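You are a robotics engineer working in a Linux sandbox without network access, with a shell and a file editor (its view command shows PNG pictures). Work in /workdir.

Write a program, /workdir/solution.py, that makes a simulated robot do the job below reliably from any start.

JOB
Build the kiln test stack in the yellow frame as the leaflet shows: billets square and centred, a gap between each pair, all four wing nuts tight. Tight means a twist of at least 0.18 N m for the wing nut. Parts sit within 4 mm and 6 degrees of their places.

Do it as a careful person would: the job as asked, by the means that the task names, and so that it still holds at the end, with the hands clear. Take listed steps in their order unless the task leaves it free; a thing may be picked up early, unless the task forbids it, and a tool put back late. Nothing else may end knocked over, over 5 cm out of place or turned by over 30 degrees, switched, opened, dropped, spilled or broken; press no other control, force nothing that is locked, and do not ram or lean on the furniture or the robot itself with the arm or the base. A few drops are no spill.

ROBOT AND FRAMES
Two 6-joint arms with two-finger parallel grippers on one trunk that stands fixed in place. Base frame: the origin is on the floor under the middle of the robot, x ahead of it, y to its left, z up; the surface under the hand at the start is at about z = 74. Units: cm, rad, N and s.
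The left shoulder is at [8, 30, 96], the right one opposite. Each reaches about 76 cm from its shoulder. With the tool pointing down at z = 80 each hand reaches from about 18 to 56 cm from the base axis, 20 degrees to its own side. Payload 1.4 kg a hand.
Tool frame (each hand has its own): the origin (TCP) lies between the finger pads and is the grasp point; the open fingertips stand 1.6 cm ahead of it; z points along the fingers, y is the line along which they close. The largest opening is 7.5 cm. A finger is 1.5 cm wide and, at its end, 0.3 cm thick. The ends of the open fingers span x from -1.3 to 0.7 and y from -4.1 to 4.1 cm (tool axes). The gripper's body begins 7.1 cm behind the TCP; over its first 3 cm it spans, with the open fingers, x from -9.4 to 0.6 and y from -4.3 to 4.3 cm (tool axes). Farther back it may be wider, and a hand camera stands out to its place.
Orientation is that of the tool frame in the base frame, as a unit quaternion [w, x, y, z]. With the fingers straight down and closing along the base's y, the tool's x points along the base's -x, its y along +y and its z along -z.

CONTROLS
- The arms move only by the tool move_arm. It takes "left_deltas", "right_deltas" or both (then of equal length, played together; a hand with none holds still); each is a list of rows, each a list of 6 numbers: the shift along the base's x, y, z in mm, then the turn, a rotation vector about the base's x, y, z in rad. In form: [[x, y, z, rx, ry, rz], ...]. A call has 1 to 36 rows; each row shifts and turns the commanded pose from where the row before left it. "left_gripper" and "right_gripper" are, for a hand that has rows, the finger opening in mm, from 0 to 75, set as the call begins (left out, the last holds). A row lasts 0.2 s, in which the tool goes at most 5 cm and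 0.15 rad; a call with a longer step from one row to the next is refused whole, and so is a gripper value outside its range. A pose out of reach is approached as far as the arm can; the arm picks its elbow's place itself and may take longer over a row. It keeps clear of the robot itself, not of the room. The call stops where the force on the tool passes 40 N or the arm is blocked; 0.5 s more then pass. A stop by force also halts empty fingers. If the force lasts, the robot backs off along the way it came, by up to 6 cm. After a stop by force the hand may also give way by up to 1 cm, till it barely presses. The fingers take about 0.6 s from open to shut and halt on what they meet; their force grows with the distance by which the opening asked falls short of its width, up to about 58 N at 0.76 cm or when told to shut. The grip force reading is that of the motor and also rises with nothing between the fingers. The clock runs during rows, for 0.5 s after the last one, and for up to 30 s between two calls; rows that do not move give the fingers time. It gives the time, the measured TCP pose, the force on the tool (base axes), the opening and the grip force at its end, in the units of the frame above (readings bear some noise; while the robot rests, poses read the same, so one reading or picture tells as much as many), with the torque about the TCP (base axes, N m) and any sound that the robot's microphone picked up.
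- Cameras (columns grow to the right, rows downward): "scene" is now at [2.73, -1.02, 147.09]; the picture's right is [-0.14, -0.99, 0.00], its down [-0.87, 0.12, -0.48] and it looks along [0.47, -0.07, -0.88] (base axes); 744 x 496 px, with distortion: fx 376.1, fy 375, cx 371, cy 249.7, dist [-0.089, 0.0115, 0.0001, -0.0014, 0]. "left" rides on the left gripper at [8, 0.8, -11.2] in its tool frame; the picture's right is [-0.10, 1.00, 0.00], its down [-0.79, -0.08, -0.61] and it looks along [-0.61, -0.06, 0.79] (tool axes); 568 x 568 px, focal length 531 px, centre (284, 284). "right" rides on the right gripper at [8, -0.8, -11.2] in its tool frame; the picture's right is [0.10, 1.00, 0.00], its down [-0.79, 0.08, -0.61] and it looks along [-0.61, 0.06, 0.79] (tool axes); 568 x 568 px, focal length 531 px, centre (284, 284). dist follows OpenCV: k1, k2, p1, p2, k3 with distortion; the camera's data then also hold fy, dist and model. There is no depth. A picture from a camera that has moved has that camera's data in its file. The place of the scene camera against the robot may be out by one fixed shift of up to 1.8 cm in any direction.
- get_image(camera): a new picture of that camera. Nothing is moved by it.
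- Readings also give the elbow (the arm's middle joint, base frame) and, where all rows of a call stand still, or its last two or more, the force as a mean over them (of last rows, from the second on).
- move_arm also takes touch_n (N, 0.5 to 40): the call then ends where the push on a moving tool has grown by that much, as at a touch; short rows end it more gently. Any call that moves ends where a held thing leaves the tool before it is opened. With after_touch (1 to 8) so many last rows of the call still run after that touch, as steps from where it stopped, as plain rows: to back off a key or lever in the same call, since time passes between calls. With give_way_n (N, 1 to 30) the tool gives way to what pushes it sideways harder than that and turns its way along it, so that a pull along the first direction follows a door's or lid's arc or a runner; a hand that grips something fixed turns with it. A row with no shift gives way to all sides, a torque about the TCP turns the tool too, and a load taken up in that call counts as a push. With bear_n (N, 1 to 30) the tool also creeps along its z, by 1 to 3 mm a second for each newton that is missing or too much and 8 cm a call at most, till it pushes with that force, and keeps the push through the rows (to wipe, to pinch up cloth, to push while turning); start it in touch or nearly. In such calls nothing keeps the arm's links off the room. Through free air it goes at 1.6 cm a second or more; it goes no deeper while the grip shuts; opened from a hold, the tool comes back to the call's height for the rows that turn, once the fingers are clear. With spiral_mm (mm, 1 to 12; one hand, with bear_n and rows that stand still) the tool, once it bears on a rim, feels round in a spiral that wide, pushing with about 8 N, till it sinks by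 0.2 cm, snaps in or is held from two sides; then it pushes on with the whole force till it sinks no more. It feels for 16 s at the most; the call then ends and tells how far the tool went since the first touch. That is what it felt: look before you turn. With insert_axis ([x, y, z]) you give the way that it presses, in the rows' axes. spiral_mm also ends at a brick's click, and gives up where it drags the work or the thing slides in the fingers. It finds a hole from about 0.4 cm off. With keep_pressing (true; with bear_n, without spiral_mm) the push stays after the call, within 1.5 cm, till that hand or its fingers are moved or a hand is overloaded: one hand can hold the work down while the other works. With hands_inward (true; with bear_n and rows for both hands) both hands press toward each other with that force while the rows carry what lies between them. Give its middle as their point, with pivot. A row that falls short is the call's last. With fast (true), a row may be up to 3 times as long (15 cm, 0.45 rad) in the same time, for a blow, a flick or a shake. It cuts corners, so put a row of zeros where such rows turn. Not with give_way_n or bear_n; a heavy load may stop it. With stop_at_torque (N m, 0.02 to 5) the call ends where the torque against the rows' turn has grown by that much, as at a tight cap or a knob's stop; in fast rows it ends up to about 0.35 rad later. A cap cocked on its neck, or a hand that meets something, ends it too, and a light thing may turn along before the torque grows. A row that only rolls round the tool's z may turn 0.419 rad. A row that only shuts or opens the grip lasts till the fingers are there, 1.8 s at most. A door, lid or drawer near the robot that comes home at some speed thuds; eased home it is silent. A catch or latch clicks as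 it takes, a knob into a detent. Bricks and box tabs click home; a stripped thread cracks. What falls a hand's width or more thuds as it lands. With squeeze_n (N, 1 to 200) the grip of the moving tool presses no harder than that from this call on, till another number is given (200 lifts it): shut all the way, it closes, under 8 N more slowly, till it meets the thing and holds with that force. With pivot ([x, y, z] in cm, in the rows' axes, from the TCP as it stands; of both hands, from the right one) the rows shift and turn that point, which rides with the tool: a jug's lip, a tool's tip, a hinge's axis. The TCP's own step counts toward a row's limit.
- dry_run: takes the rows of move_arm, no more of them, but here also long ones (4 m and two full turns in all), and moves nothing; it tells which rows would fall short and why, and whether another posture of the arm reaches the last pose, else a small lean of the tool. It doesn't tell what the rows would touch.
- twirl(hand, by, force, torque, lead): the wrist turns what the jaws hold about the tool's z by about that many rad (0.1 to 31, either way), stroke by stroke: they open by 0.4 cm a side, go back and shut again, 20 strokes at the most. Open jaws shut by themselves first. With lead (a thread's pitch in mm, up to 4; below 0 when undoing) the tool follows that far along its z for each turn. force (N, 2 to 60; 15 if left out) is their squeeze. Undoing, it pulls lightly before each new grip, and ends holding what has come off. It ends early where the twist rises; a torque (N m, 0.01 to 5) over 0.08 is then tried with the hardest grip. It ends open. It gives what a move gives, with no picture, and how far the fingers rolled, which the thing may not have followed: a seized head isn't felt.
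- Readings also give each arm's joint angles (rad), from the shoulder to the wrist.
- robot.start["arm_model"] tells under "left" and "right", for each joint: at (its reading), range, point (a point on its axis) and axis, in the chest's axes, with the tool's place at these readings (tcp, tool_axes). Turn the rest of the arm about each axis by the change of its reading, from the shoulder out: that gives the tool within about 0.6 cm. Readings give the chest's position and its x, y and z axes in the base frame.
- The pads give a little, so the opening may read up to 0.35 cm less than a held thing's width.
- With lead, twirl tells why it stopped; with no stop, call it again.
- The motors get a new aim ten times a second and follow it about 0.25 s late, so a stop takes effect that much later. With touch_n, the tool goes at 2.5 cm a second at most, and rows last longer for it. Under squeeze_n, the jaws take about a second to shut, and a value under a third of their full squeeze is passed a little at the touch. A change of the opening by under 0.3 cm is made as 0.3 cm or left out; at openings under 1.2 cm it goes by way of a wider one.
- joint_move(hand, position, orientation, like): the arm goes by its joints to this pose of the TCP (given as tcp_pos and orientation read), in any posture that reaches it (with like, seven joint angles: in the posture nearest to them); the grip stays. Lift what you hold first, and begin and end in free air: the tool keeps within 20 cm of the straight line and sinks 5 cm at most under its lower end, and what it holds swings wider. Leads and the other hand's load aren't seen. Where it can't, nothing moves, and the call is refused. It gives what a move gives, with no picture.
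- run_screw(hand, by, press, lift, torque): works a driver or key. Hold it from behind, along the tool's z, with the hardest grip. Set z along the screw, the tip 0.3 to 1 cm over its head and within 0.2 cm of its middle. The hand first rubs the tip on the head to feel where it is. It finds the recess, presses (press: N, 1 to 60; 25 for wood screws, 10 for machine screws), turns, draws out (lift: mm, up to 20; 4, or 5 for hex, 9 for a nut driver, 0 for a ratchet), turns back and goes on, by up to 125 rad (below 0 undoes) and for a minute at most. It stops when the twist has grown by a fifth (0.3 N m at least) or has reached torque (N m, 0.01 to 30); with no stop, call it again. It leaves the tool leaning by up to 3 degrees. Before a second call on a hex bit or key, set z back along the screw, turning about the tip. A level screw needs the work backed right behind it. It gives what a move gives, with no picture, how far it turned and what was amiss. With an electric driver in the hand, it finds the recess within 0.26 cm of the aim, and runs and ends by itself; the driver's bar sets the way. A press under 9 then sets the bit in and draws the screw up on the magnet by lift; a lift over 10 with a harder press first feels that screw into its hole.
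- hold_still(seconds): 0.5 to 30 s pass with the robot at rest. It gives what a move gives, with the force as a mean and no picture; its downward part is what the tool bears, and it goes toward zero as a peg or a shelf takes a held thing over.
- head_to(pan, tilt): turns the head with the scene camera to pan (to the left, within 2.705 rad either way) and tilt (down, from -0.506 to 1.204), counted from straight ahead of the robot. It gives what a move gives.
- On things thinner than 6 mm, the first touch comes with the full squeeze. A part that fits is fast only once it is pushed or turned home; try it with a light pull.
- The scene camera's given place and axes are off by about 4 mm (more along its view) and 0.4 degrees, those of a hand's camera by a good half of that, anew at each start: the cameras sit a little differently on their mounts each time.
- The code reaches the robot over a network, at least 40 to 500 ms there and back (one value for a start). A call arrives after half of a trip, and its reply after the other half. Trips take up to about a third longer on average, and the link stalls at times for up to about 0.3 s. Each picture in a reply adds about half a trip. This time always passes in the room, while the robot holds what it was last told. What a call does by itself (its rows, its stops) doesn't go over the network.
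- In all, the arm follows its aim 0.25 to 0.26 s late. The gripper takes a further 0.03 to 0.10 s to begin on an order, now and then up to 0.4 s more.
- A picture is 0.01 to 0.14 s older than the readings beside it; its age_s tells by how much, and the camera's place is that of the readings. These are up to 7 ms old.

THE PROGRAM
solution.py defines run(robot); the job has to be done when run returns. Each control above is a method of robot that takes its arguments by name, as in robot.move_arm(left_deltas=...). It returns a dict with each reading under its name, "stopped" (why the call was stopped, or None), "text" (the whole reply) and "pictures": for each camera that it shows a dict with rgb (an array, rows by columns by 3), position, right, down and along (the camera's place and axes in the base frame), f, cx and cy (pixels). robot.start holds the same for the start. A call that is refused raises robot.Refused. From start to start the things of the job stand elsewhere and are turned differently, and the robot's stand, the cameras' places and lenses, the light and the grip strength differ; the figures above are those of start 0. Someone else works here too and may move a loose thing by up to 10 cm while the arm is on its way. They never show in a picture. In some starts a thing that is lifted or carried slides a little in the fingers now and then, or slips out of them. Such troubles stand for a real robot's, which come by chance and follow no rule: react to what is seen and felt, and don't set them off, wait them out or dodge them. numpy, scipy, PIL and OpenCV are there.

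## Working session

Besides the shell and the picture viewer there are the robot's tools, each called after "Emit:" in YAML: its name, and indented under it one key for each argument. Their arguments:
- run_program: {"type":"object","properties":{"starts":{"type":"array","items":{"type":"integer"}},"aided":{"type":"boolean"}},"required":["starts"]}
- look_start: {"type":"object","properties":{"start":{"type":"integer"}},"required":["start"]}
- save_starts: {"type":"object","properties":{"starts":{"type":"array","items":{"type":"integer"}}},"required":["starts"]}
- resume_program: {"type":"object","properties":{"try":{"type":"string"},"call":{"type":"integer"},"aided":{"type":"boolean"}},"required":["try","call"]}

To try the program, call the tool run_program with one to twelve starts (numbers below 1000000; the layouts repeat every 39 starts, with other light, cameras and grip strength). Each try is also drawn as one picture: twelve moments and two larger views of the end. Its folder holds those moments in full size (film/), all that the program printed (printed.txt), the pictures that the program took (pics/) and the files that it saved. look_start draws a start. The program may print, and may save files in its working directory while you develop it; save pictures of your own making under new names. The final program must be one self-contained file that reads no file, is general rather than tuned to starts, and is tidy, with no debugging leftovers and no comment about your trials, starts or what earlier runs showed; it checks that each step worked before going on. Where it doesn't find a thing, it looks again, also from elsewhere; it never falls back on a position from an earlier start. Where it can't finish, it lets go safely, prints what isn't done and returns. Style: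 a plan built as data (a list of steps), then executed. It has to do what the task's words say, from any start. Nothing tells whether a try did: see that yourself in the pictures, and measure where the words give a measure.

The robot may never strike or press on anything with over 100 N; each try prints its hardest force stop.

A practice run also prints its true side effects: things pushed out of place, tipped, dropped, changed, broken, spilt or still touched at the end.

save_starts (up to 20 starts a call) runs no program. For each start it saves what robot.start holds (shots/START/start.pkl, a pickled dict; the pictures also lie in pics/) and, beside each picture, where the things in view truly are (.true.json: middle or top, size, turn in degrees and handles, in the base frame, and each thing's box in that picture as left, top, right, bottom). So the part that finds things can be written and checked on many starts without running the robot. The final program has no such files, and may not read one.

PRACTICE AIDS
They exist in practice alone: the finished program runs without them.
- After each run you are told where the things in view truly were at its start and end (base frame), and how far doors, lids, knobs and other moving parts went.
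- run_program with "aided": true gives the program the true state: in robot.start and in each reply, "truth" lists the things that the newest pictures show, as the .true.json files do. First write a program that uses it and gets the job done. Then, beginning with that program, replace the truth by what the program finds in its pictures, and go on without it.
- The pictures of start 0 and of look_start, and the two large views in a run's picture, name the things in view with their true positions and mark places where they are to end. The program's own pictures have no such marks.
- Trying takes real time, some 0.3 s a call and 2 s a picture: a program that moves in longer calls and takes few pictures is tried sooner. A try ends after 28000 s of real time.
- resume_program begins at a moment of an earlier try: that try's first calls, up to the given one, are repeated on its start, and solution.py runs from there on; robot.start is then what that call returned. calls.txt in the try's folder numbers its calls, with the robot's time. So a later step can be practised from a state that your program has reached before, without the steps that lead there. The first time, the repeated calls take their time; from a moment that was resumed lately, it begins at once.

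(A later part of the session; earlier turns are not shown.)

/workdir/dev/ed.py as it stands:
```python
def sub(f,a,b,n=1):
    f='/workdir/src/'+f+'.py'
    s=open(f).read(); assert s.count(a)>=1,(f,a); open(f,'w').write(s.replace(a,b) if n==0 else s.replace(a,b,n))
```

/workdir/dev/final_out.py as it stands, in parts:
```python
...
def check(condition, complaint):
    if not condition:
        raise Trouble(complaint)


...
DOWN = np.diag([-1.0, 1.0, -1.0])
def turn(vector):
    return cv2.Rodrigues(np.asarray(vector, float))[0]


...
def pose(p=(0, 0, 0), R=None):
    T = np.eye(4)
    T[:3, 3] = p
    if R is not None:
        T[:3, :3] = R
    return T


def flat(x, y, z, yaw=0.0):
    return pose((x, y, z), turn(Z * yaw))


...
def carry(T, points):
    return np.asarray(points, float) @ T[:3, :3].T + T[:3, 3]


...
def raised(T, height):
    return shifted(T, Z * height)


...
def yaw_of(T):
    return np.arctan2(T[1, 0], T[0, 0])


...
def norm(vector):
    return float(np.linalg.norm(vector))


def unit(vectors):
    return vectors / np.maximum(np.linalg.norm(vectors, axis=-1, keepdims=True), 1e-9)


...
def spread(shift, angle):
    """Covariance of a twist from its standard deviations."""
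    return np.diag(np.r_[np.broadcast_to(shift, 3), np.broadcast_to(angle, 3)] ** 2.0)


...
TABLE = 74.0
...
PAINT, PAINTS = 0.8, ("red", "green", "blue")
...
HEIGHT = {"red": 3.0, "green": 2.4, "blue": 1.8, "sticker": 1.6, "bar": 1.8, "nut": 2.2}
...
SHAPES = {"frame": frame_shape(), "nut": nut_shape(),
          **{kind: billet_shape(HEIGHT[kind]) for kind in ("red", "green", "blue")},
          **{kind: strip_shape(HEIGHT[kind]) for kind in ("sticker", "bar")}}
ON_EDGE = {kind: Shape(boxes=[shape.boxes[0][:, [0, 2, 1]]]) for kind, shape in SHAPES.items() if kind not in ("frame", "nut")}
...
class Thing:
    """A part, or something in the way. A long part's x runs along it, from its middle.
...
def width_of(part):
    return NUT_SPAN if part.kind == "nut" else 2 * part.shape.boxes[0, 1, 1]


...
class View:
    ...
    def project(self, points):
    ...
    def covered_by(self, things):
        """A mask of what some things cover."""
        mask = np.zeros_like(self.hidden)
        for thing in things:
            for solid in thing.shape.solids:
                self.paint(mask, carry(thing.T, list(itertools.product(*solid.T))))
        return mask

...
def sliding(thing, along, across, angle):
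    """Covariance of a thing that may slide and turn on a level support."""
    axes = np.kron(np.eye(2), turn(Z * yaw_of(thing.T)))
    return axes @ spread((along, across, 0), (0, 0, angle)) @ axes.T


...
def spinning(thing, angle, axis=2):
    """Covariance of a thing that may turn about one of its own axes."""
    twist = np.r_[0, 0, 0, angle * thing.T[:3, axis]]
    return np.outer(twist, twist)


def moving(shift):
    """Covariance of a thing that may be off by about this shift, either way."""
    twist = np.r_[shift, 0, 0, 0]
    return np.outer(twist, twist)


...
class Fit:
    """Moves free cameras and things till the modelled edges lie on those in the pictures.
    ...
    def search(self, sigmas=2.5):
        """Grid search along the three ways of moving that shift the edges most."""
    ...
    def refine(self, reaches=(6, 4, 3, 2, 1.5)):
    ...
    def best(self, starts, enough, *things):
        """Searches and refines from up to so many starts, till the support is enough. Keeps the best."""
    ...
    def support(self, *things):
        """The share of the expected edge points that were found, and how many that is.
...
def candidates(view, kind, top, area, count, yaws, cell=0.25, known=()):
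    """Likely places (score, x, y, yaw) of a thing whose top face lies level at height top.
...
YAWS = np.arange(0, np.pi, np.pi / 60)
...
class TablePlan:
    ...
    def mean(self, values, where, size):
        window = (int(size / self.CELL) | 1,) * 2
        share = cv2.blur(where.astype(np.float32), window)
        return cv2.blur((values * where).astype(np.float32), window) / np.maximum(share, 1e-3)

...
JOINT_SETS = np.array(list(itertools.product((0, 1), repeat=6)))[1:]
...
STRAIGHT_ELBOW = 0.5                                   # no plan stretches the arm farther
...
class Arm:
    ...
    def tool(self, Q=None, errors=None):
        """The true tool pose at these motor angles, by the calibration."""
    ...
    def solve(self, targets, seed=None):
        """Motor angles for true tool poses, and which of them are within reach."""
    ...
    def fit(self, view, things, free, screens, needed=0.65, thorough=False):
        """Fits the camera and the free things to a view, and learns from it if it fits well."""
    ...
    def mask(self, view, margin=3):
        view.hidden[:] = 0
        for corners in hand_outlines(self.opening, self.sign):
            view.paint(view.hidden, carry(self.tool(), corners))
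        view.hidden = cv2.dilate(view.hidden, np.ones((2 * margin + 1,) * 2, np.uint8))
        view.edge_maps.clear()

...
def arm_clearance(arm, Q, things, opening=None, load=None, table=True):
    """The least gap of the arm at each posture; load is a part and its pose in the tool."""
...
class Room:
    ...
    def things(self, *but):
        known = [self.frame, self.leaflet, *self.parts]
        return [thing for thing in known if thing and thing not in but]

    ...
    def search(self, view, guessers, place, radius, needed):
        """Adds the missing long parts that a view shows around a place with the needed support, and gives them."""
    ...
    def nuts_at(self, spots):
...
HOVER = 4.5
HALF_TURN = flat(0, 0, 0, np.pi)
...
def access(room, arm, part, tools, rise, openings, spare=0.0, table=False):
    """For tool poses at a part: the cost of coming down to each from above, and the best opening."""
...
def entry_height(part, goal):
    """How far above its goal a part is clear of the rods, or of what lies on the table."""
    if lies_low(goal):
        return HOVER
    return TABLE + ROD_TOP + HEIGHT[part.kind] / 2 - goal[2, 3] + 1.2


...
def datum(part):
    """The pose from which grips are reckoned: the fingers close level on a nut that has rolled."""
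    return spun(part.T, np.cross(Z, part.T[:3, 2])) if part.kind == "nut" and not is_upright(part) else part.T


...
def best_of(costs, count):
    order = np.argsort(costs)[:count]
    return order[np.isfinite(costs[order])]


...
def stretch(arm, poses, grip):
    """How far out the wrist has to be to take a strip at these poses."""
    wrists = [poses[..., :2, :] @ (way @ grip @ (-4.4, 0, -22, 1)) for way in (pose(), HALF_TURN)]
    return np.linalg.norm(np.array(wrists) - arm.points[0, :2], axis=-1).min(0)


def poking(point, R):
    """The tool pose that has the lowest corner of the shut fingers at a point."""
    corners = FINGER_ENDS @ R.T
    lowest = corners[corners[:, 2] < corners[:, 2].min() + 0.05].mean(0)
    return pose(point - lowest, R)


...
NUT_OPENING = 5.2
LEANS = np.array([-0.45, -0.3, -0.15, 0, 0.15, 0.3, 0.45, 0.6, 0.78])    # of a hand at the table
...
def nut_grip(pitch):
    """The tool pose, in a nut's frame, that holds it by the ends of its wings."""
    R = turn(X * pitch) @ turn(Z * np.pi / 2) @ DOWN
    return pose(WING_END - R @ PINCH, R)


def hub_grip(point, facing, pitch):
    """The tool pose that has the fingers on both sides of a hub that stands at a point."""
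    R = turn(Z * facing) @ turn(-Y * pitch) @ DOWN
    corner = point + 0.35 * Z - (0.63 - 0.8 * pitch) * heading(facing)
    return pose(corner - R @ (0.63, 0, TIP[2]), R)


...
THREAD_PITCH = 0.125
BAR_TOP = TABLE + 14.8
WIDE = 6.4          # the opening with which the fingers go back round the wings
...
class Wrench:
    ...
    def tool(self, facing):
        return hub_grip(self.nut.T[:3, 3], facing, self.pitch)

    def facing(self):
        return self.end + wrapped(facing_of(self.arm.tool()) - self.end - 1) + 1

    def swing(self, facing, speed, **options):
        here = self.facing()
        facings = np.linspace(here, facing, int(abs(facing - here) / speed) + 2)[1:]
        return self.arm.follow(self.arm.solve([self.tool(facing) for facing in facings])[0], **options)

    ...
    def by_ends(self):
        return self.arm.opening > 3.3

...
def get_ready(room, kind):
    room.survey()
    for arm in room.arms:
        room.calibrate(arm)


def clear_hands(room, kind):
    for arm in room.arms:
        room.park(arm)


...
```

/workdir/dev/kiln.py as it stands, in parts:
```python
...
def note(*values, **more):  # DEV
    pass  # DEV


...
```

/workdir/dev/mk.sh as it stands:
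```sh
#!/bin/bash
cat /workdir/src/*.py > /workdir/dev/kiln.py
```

```bash
cd /workdir; for d in runs/0[0-3]?_start* runs/04[0-2]_start*; do rm -f $d/ck_*.pkl; done; df -h /workdir | tail -1; cd dev; cat > /tmp/e.py <<'EOF'
from ed import sub
sub('d_finding', '''    ends = carry(part.T, list(itertools.product(np.array([-1, 1]) * (length - PAINT / 2), np.linspace(-0.8, 0.8, 9) * width, [height])))
''', '''    ends = carry(part.T, [(end * (length - PAINT / 2), y, height) for end in (-1, 1) for y in np.linspace(-0.8, 0.8, 9) * width])
''')
sub('d_finding', '''    ray = np.r_[unit(part.T[:3, 3] - eye), 0, 0, 0]
    return size ** 2 * (sliding(part, 1.0, 0.5, 0.06) + np.outer(ray, ray) * 2.5 ** 2 + spinning(part, 0.24, 0) + spinning(part, 0.13, 1))
''', '''    depth = moving(2.5 * unit(part.T[:3, 3] - eye))
    return size ** 2 * (sliding(part, 1.0, 0.5, 0.06) + depth + spinning(part, 0.24, 0) + spinning(part, 0.13, 1))
''')
sub('d_finding', '''    for top in TABLE + HEIGHT[kind] + np.array([1, 5, 10]):
        for (score, x, y, yaw), shape in itertools.product(candidates(view, kind, top, area, count, YAWS, 1 / 3, paper), (SHAPES[kind], ON_EDGE[kind])):
            part = Thing(kind, flat(x, y, top - shape.boxes[0, 1, 2], yaw), shape)
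            if score > 0.25 and not any(other.kind == kind and norm(np.subtract(*view.project(np.array([other.T[:3, 3], part.T[:3, 3]])))) < 6 for other in known):
''', '''    taken = [view.project(thing.T[:3, 3]) for thing in known if thing.kind == kind]
    for top in TABLE + HEIGHT[kind] + np.array([1, 5, 10]):
        places = candidates(view, kind, top, area, count, YAWS, 1 / 3, paper)
        for (score, x, y, yaw), shape in itertools.product(places, (SHAPES[kind], ON_EDGE[kind])):
            part = Thing(kind, flat(x, y, top - shape.boxes[0, 1, 2], yaw), shape)
            if score > 0.25 and all(norm(view.project(part.T[:3, 3]) - pixel) > 6 for pixel in taken):
''')
sub('d_finding', '''            rays = points - view.T[:3, 3]
            areas = np.abs((normals @ turns * rays).sum(2)) / np.linalg.norm(rays, axis=2) ** 3 * norm(part.T[:3, 3] - view.T[:3, 3]) ** 2
''', '''            rays, distance = points - view.T[:3, 3], norm(part.T[:3, 3] - view.T[:3, 3])
            areas = np.abs((normals @ turns * rays).sum(2)) / np.linalg.norm(rays, axis=2) ** 3 * distance ** 2
''')
sub('d_finding', '''    results = []
    for shape, roll in [''', '''    results, cameras = [], [view.T for view in views]
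    for shape, roll in [''')
sub('d_finding', '''        guess, cameras = Thing(part.kind, flat(*part.T[:3, 3], yaw_of(part.T)) @ pose(R=turn(X * roll)), shape), [view.T for view in views]
''', '''        guess = Thing(part.kind, flat(*part.T[:3, 3], yaw_of(part.T)) @ pose(R=turn(X * roll)), shape)
''')
sub('d_finding', '''        covered = cv2.dilate(view.covered_by(known), np.ones((5, 5), np.uint8)) | cv2.dilate(view.hidden, np.ones((7, 7), np.uint8))
''', '''        covered = widened(view.covered_by(known), 2) | widened(view.hidden, 3)
''')
sub('e_arm', '''        view.hidden = cv2.dilate(view.hidden, np.ones((2 * margin + 1,) * 2, np.uint8))
''', '''        view.hidden = widened(view.hidden, 3)
''')
sub('e_arm', "def mask(self, view, margin=3):", "def mask(self, view):")
sub('c_vision', '''def interpolate(image''', '''def widened(mask, margin):
    return cv2.dilate(mask, np.ones((2 * margin + 1,) * 2, np.uint8))


def interpolate(image''')
sub('d_finding', '''        supports[sheet] = Fit([view], [sheet], {sheet: spread((0.5, 1.2, 0), (0, 0.02, 0.03))}, [frame], spacing=3).best(2, 0.85).support()[0]
''', '''        fit = Fit([view], [sheet], {sheet: spread((0.5, 1.2, 0), (0, 0.02, 0.03))}, [frame], spacing=3)
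        supports[sheet] = fit.best(2, 0.85).support()[0]
''')
sub('e_arm', '''            steps = [np.linalg.lstsq(np.vstack([rows * chosen, np.eye(6)]), np.r_[error, np.zeros(6)], rcond=None)[0] for chosen in JOINT_SETS]
''', '''            steps = [np.linalg.lstsq(np.vstack([rows * chosen, np.eye(6)]), np.r_[error, np.zeros(6)], rcond=None)[0]
                     for chosen in JOINT_SETS]
''')
sub('f_room', '''    stops += random.normal((0, -0.6, 0, -0.5, 0, 0), (0.6, 0.7, 0.8, 0.7, 0.3, 0.6), (500, 6)) * random.uniform(0.1, 0.7, (500, 1))
''', '''    detours = random.normal((0, -0.6, 0, -0.5, 0, 0), (0.6, 0.7, 0.8, 0.7, 0.3, 0.6), (500, 6))
    stops += detours * random.uniform(0.1, 0.7, (500, 1))
''')
sub('f_room', '''        pairs = [(stop, other) for other in arriving[:4]] if leaves else [(other, stop) for other in leaving[:4]] if arrives else []
''', '''        pairs = [(stop, other) for other in arriving[:4] if leaves] + [(other, stop) for other in leaving[:4] if arrives]
''')
sub('g_scene', '''        support = Fit([view], [part], {part: sliding(part, 0.5, 0.4, 0.03)}, self.things(), spacing=3).search().refine().support()[0]
        note("kept", part.kind, support, part.T[:2, 3])
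        return support > 0.75
''', '''        fit = Fit([view], [part], {part: sliding(part, 0.5, 0.4, 0.03)}, self.things(), spacing=3).search().refine()
        note("kept", part.kind, fit.support(), part.T[:2, 3])
        return fit.support()[0] > 0.75
''')
sub('g_scene', '''            return self.nuts_at([(score * (1 + 2 * any(norm(place - old) < 1.5 for old in known)), place) for score, place in spots])
''', '''            return self.nuts_at([(score * (1 + 2 * any(norm(at - old) < 1.5 for old in known)), at) for score, at in spots])
''')
sub('g_scene', '''        Q = Q[reached & (Q[:, 2] > STRAIGHT_ELBOW) & (arm_clearance(arm, Q, self.things()) > 2.9) & (arm.tool(Q)[:, 0, 3] > 20)][:40]
''', '''        free = (arm_clearance(arm, Q, self.things()) > 2.9) & (arm.tool(Q)[:, 0, 3] > 20)
        Q = Q[reached & free & (Q[:, 2] > STRAIGHT_ELBOW)][:40]
''')
sub('h_parts', '''    rise = entry_height(part, goal)
    costs = np.array([access(room, arm, part, goal @ way @ grips, rise, [width_of(part) + 0.8])[0] for way in (pose(), HALF_TURN)])
''', '''    rise, opening = entry_height(part, goal), width_of(part) + 0.8
    costs = np.array([access(room, arm, part, goal @ way @ grips, rise, [opening])[0] for way in (pose(), HALF_TURN)])
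''')
sub('i_nearer', '''            total = onward + costs[i] + grip_costs[i] + access(room, arm, part, spots @ grips[i], HOVER, [width_of(part) + 1.7])[0]
''', '''            laying = access(room, arm, part, spots @ grips[i], HOVER, [width_of(part) + 1.7])[0]
            total = costs[i] + grip_costs[i] + laying + onward
''')
sub('i_nearer', '''            onward = np.minimum(onward, costs[i] + access(room, arm, part, spots @ grips[i], HOVER, [width_of(part) + 1.7], 0.12)[0])
''', '''            taking = access(room, arm, part, spots @ grips[i], HOVER, [width_of(part) + 1.7], 0.12)[0]
            onward = np.minimum(onward, taking + costs[i])
''')
sub('i_nearer', '''        leans = np.array(list(itertools.product((0, -0.3, 0.3, -0.6, 0.6), range(len(POKES)))))
        Rs = np.array([turn(Z * (bearing + swing)) @ turn(-Y * POKES[int(i)][0]) @ DOWN @ turn(Z * POKES[int(i)][1]) for swing, i in leans])
        costs = access(room, arm, part, [poking(start - 0.5 * Z, R) for R in Rs], 3.5, [0.0], 0.1)[0]
        costs += 0.4 * np.abs(leans[:, 0]) + 0.25 * leans[:, 1]
''', '''        leans = [(swing, rank, *poke) for swing in (0, -0.3, 0.3, -0.6, 0.6) for rank, poke in enumerate(POKES)]
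        Rs = [turn(Z * (bearing + swing)) @ turn(-Y * pitch) @ DOWN @ turn(Z * roll) for swing, _, pitch, roll in leans]
        costs = access(room, arm, part, [poking(start - 0.5 * Z, R) for R in Rs], 3.5, [0.0], 0.1)[0]
        costs += [0.4 * abs(swing) + 0.25 * rank for swing, rank, _, _ in leans]
''')
sub('i_nearer', '''

POKES = ((0.6, 0), (0.78, 0), (0.9, 0.8), (0.9, -0.8), (1.08, 0.95), (1.08, -0.95))      # pitch, roll
''', '')
sub('i_nearer', '''parts that lie badly

''', '''parts that lie badly

POKES = ((0.6, 0), (0.78, 0), (0.9, 0.8), (0.9, -0.8), (1.08, 0.95), (1.08, -0.95))     # pitch and roll of fingertips in a hole


''')
sub('i_nearer', '''        scores = 0.3 * np.maximum(stretch(arm, outcomes[:, :, -1], usual).mean(0), 43) + 5 * short + 0.03 * np.abs(legs).sum((1, 2))
''', '''        reach = np.maximum(stretch(arm, outcomes[:, :, -1], usual).mean(0), 43)
        scores = 0.3 * reach + 5 * short + 0.03 * np.abs(legs).sum((1, 2))
''')
sub('j_nuts', '''    costs = access(room, arm, nut, [datum(nut) @ way @ nut_grip(pitch) for way, pitch, _ in options], HOVER, [NUT_OPENING], 0.12)[0]
''', '''    tools = [datum(nut) @ way @ nut_grip(pitch) for way, pitch, _ in options]
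    costs = access(room, arm, nut, tools, HOVER, [NUT_OPENING], 0.12)[0]
''')
sub('j_nuts', '''    stand = {arm: [(finals[arm][i][0], LEANS[i]) for i in best_of(np.array([cost for cost, _ in finals[arm]]), 2)] for arm in room.arms}
''', '''    stand = {arm: [(ends[i][0], LEANS[i]) for i in best_of(np.array([cost for cost, _ in ends]), 2)]
             for arm, ends in finals.items()}
''')
sub('j_nuts', '''    spots = np.vstack([room.random.normal((x, y, 0), (2, 2, 9), (40, 3)), room.random.uniform((25, y - 40, -4), (55, y + 40, 4), (160, 3))])
''', '''    spots = np.vstack([room.random.normal((x, y, 0), (2, 2, 9), (40, 3)),
                       room.random.uniform((25, y - 40, -4), (55, y + 40, 4), (160, 3))])
''')
sub('j_nuts', '''                onward = np.minimum(onward, cost + access(room, arm, nut, rests @ way @ nut_grip(pitch), HOVER, [NUT_OPENING], 0.2)[0])
''', '''                taking = access(room, arm, nut, rests @ way @ nut_grip(pitch), HOVER, [NUT_OPENING], 0.2)[0]
                onward = np.minimum(onward, taking + cost)
''')
sub('k_turning', '''        check(self.swing(start, 0.135, opening=WIDE, wait=int(self.arm.opening < NUT_OPENING)), "the fingers caught on the wing nut")
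''', '''        wait = int(self.arm.opening < NUT_OPENING)
        check(self.swing(start, 0.135, opening=WIDE, wait=wait), "the fingers caught on the wing nut")
''')
sub('k_turning', '''        self.nut.T = flat(x, y, z - THREAD_PITCH * (before - self.facing()) / (2 * np.pi), self.facing() + self.by_ends() * np.pi / 2)
''', '''        sunk = THREAD_PITCH * (before - self.facing()) / (2 * np.pi)
        self.nut.T = flat(x, y, z - sunk, self.facing() + self.by_ends() * np.pi / 2)
''')
sub('k_turning', '''        Q, reached = arm.solve([[raised(hub_grip(nut.T[:3, 3], facing, pitch), up) for up in (BAR_TOP - nut.T[2, 3], 3)] for facing in facings])
''', '''        tools = [hub_grip(nut.T[:3, 3], facing, pitch) for facing in facings]
        Q, reached = arm.solve([[raised(tool, up) for up in (BAR_TOP - nut.T[2, 3], 3)] for tool in tools])
''')
sub('z_plan', '''def get_ready(room, kind):''', '''def get_ready(room):''')
sub('z_plan', '''def clear_hands(room, kind):''', '''def clear_hands(room):''')
sub('z_plan', '''clear_hands(room, None)''', '''clear_hands(room)''')
sub('z_plan', '''            action(room, kind, *[room.frame.T @ place for place in places])
''', '''            details = [kind, *(room.frame.T @ place for place in places)] if kind else []
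            action(room, *details)
''')
sub('a_geometry', '''Lengths are in cm and angles in rad.''', '''The head camera finds the frame and the loose parts. Each arm is calibrated by looking at the frame
with its own camera, which then guides every grip and placement and checks the result. The leaflet's
steps are listed by make_plan; after a setback the parts are found anew and the step is tried again.

Lengths are in cm and angles in rad.''')
EOF
PYTHONPATH=.:$PYTHONPATH python /tmp/e.py; cd ..; bash dev/mk.sh; python dev/final.py; awk 'length>130' dev/final_out.py; cd dev; timeout 560 python sv3.py | cut -c1-1500
```

```text
/dev/vda        252G   59G   23G  72% /
unused in outline {'eye', 'step'}
unused globals set()
unused attrs set()
unused methods set()
2725 lines; longest 130 ; >140: 0 ; >130: 0
0 ['sticker']; 1 ['sticker']; 2 ['sticker']; 3 ['sticker']; 4 ['sticker']; 5 ['sticker']; 6 ['sticker', 'bar']; 7 ['sticker']; 8 ['sticker']; 9 ['sticker']; 10 ['sticker']; 11 ['sticker', 'bar']; 13 ['sticker']; 14 ['sticker']; 15 ['sticker']; 16 ['sticker']; 18 ['sticker']; 20 ['red', 'sticker', 'bar']; 21 ['sticker', 'bar']; 23 ['sticker']; 24 [('WRONG', 'bar', 'bar', 3.8, array([58., -6.])), 'sticker']; 25 ['sticker']; 26 ['sticker']; 27 ['sticker']; 28 ['red', 'green', 'sticker', 'bar']; 29 ['sticker']; 30 ['sticker']; 32 ['sticker']; 33 ['sticker']; 34 ['sticker']; 35 ['sticker', 'bar']; 36 ['sticker']; 37 ['sticker']; 38 ['sticker']; 41 [('leaflet', 0.33088767528533936, np.float64(0.6)), 'red', 'sticker', 'bar']; 101 ['sticker']; 102 ['sticker']; 103 ['sticker']; 104 ['sticker']; 105 ['sticker']; 106 ['red', 'sticker']; 107 ['sticker']; 108 ['sticker']; 109 ['sticker']; 110 ['sticker']; 111 ['sticker']; 113 ['sticker', 'bar']; 114 ['sticker']; 115 ['sticker']; 116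 ['sticker']; 117 ['sticker']; 118 ['sticker']; 119 ['green', 'sticker']; 120 ['sticker']; 121 ['sticker']; 122 ['sticker']; 123 ['sticker', 'bar']; 124 ['sticker']; 125 ['green', 'sticker']; 126 ['sticker']; 127 ['sticker']; 128 ['sticker']; 129 ['sticker']; 131 ['sticker']; 132 ['sticker']; 134 ['sticker']; 135 ['sticker']; 136 ['sticker']; 137 ['sticker', 'bar']; 138 ['sticker']; 139 ['sticker']; 140 ['sticker']; 141 ['sticker']; 142 ['sticker']; 143 ['sticker']; 144 ['sticker']; 145 ['green', 'sticker']; 14
(30, 'blue', 'blue') [1.54 9.   0.   0.   0.  ] False
(103, 'blue', 'blue') [1.86 9.   0.   0.   0.  ] False
(108, 'green', 'green') [0.6 1.  0.  1.  0. ] False
(108, 'blue', 'green') [2.81 9.   0.   0.   0.  ] False
722
```

```bash
cd /workdir/dev; mkdir -p /tmp/old; cat ../src_bak8/*.py > /tmp/old/kiln.py; sed 's/S=sorted(int(s) for s in os.listdir(.\/workdir\/shots.) if s.isdigit())/S=list(range(0,30))/' sv3.py > /tmp/old/sv3.py; cd /tmp/old; PYTHONPATH=/tmp/old:/workdir/dev timeout 500 python sv3.py | cut -c1-900
```

```text
Traceback (most recent call last):
  File "/tmp/old/sv3.py", line 1, in <module>
    from dbg import *
  File "/workdir/dev/dbg.py", line 2, in <module>
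    import kiln as K
  File "/tmp/old/kiln.py", line 8, in <module>
    import cv2
ModuleNotFoundError: No module named 'cv2'
```

```bash
cd /tmp/old; PYTHONPATH=/tmp/old:/workdir/dev:$PYTHONPATH timeout 500 python sv3.py | cut -c1-900
```

```text
0 ['sticker']; 1 ['sticker']; 2 ['sticker']; 3 ['sticker']; 4 ['sticker']; 5 ['sticker']; 6 [('WRONG', 'bar', 'green', 31.0, array([36., 60.])), 'sticker']; 7 ['sticker']; 8 ['sticker']; 9 ['sticker']; 10 ['sticker']; 11 ['sticker', 'bar']; 13 ['sticker']; 14 ['sticker']; 15 ['sticker']; 16 ['sticker']; 18 ['sticker']; 20 ['red', 'sticker', 'bar']; 21 ['sticker', 'bar']; 23 ['sticker']; 24 [('WRONG', 'bar', 'bar', 3.8, array([58., -6.])), 'sticker']; 25 ['sticker']; 26 ['sticker']; 27 ['sticker']; 28 ['red', 'green', 'sticker', 'bar']; 29 ['sticker']; 
182
```

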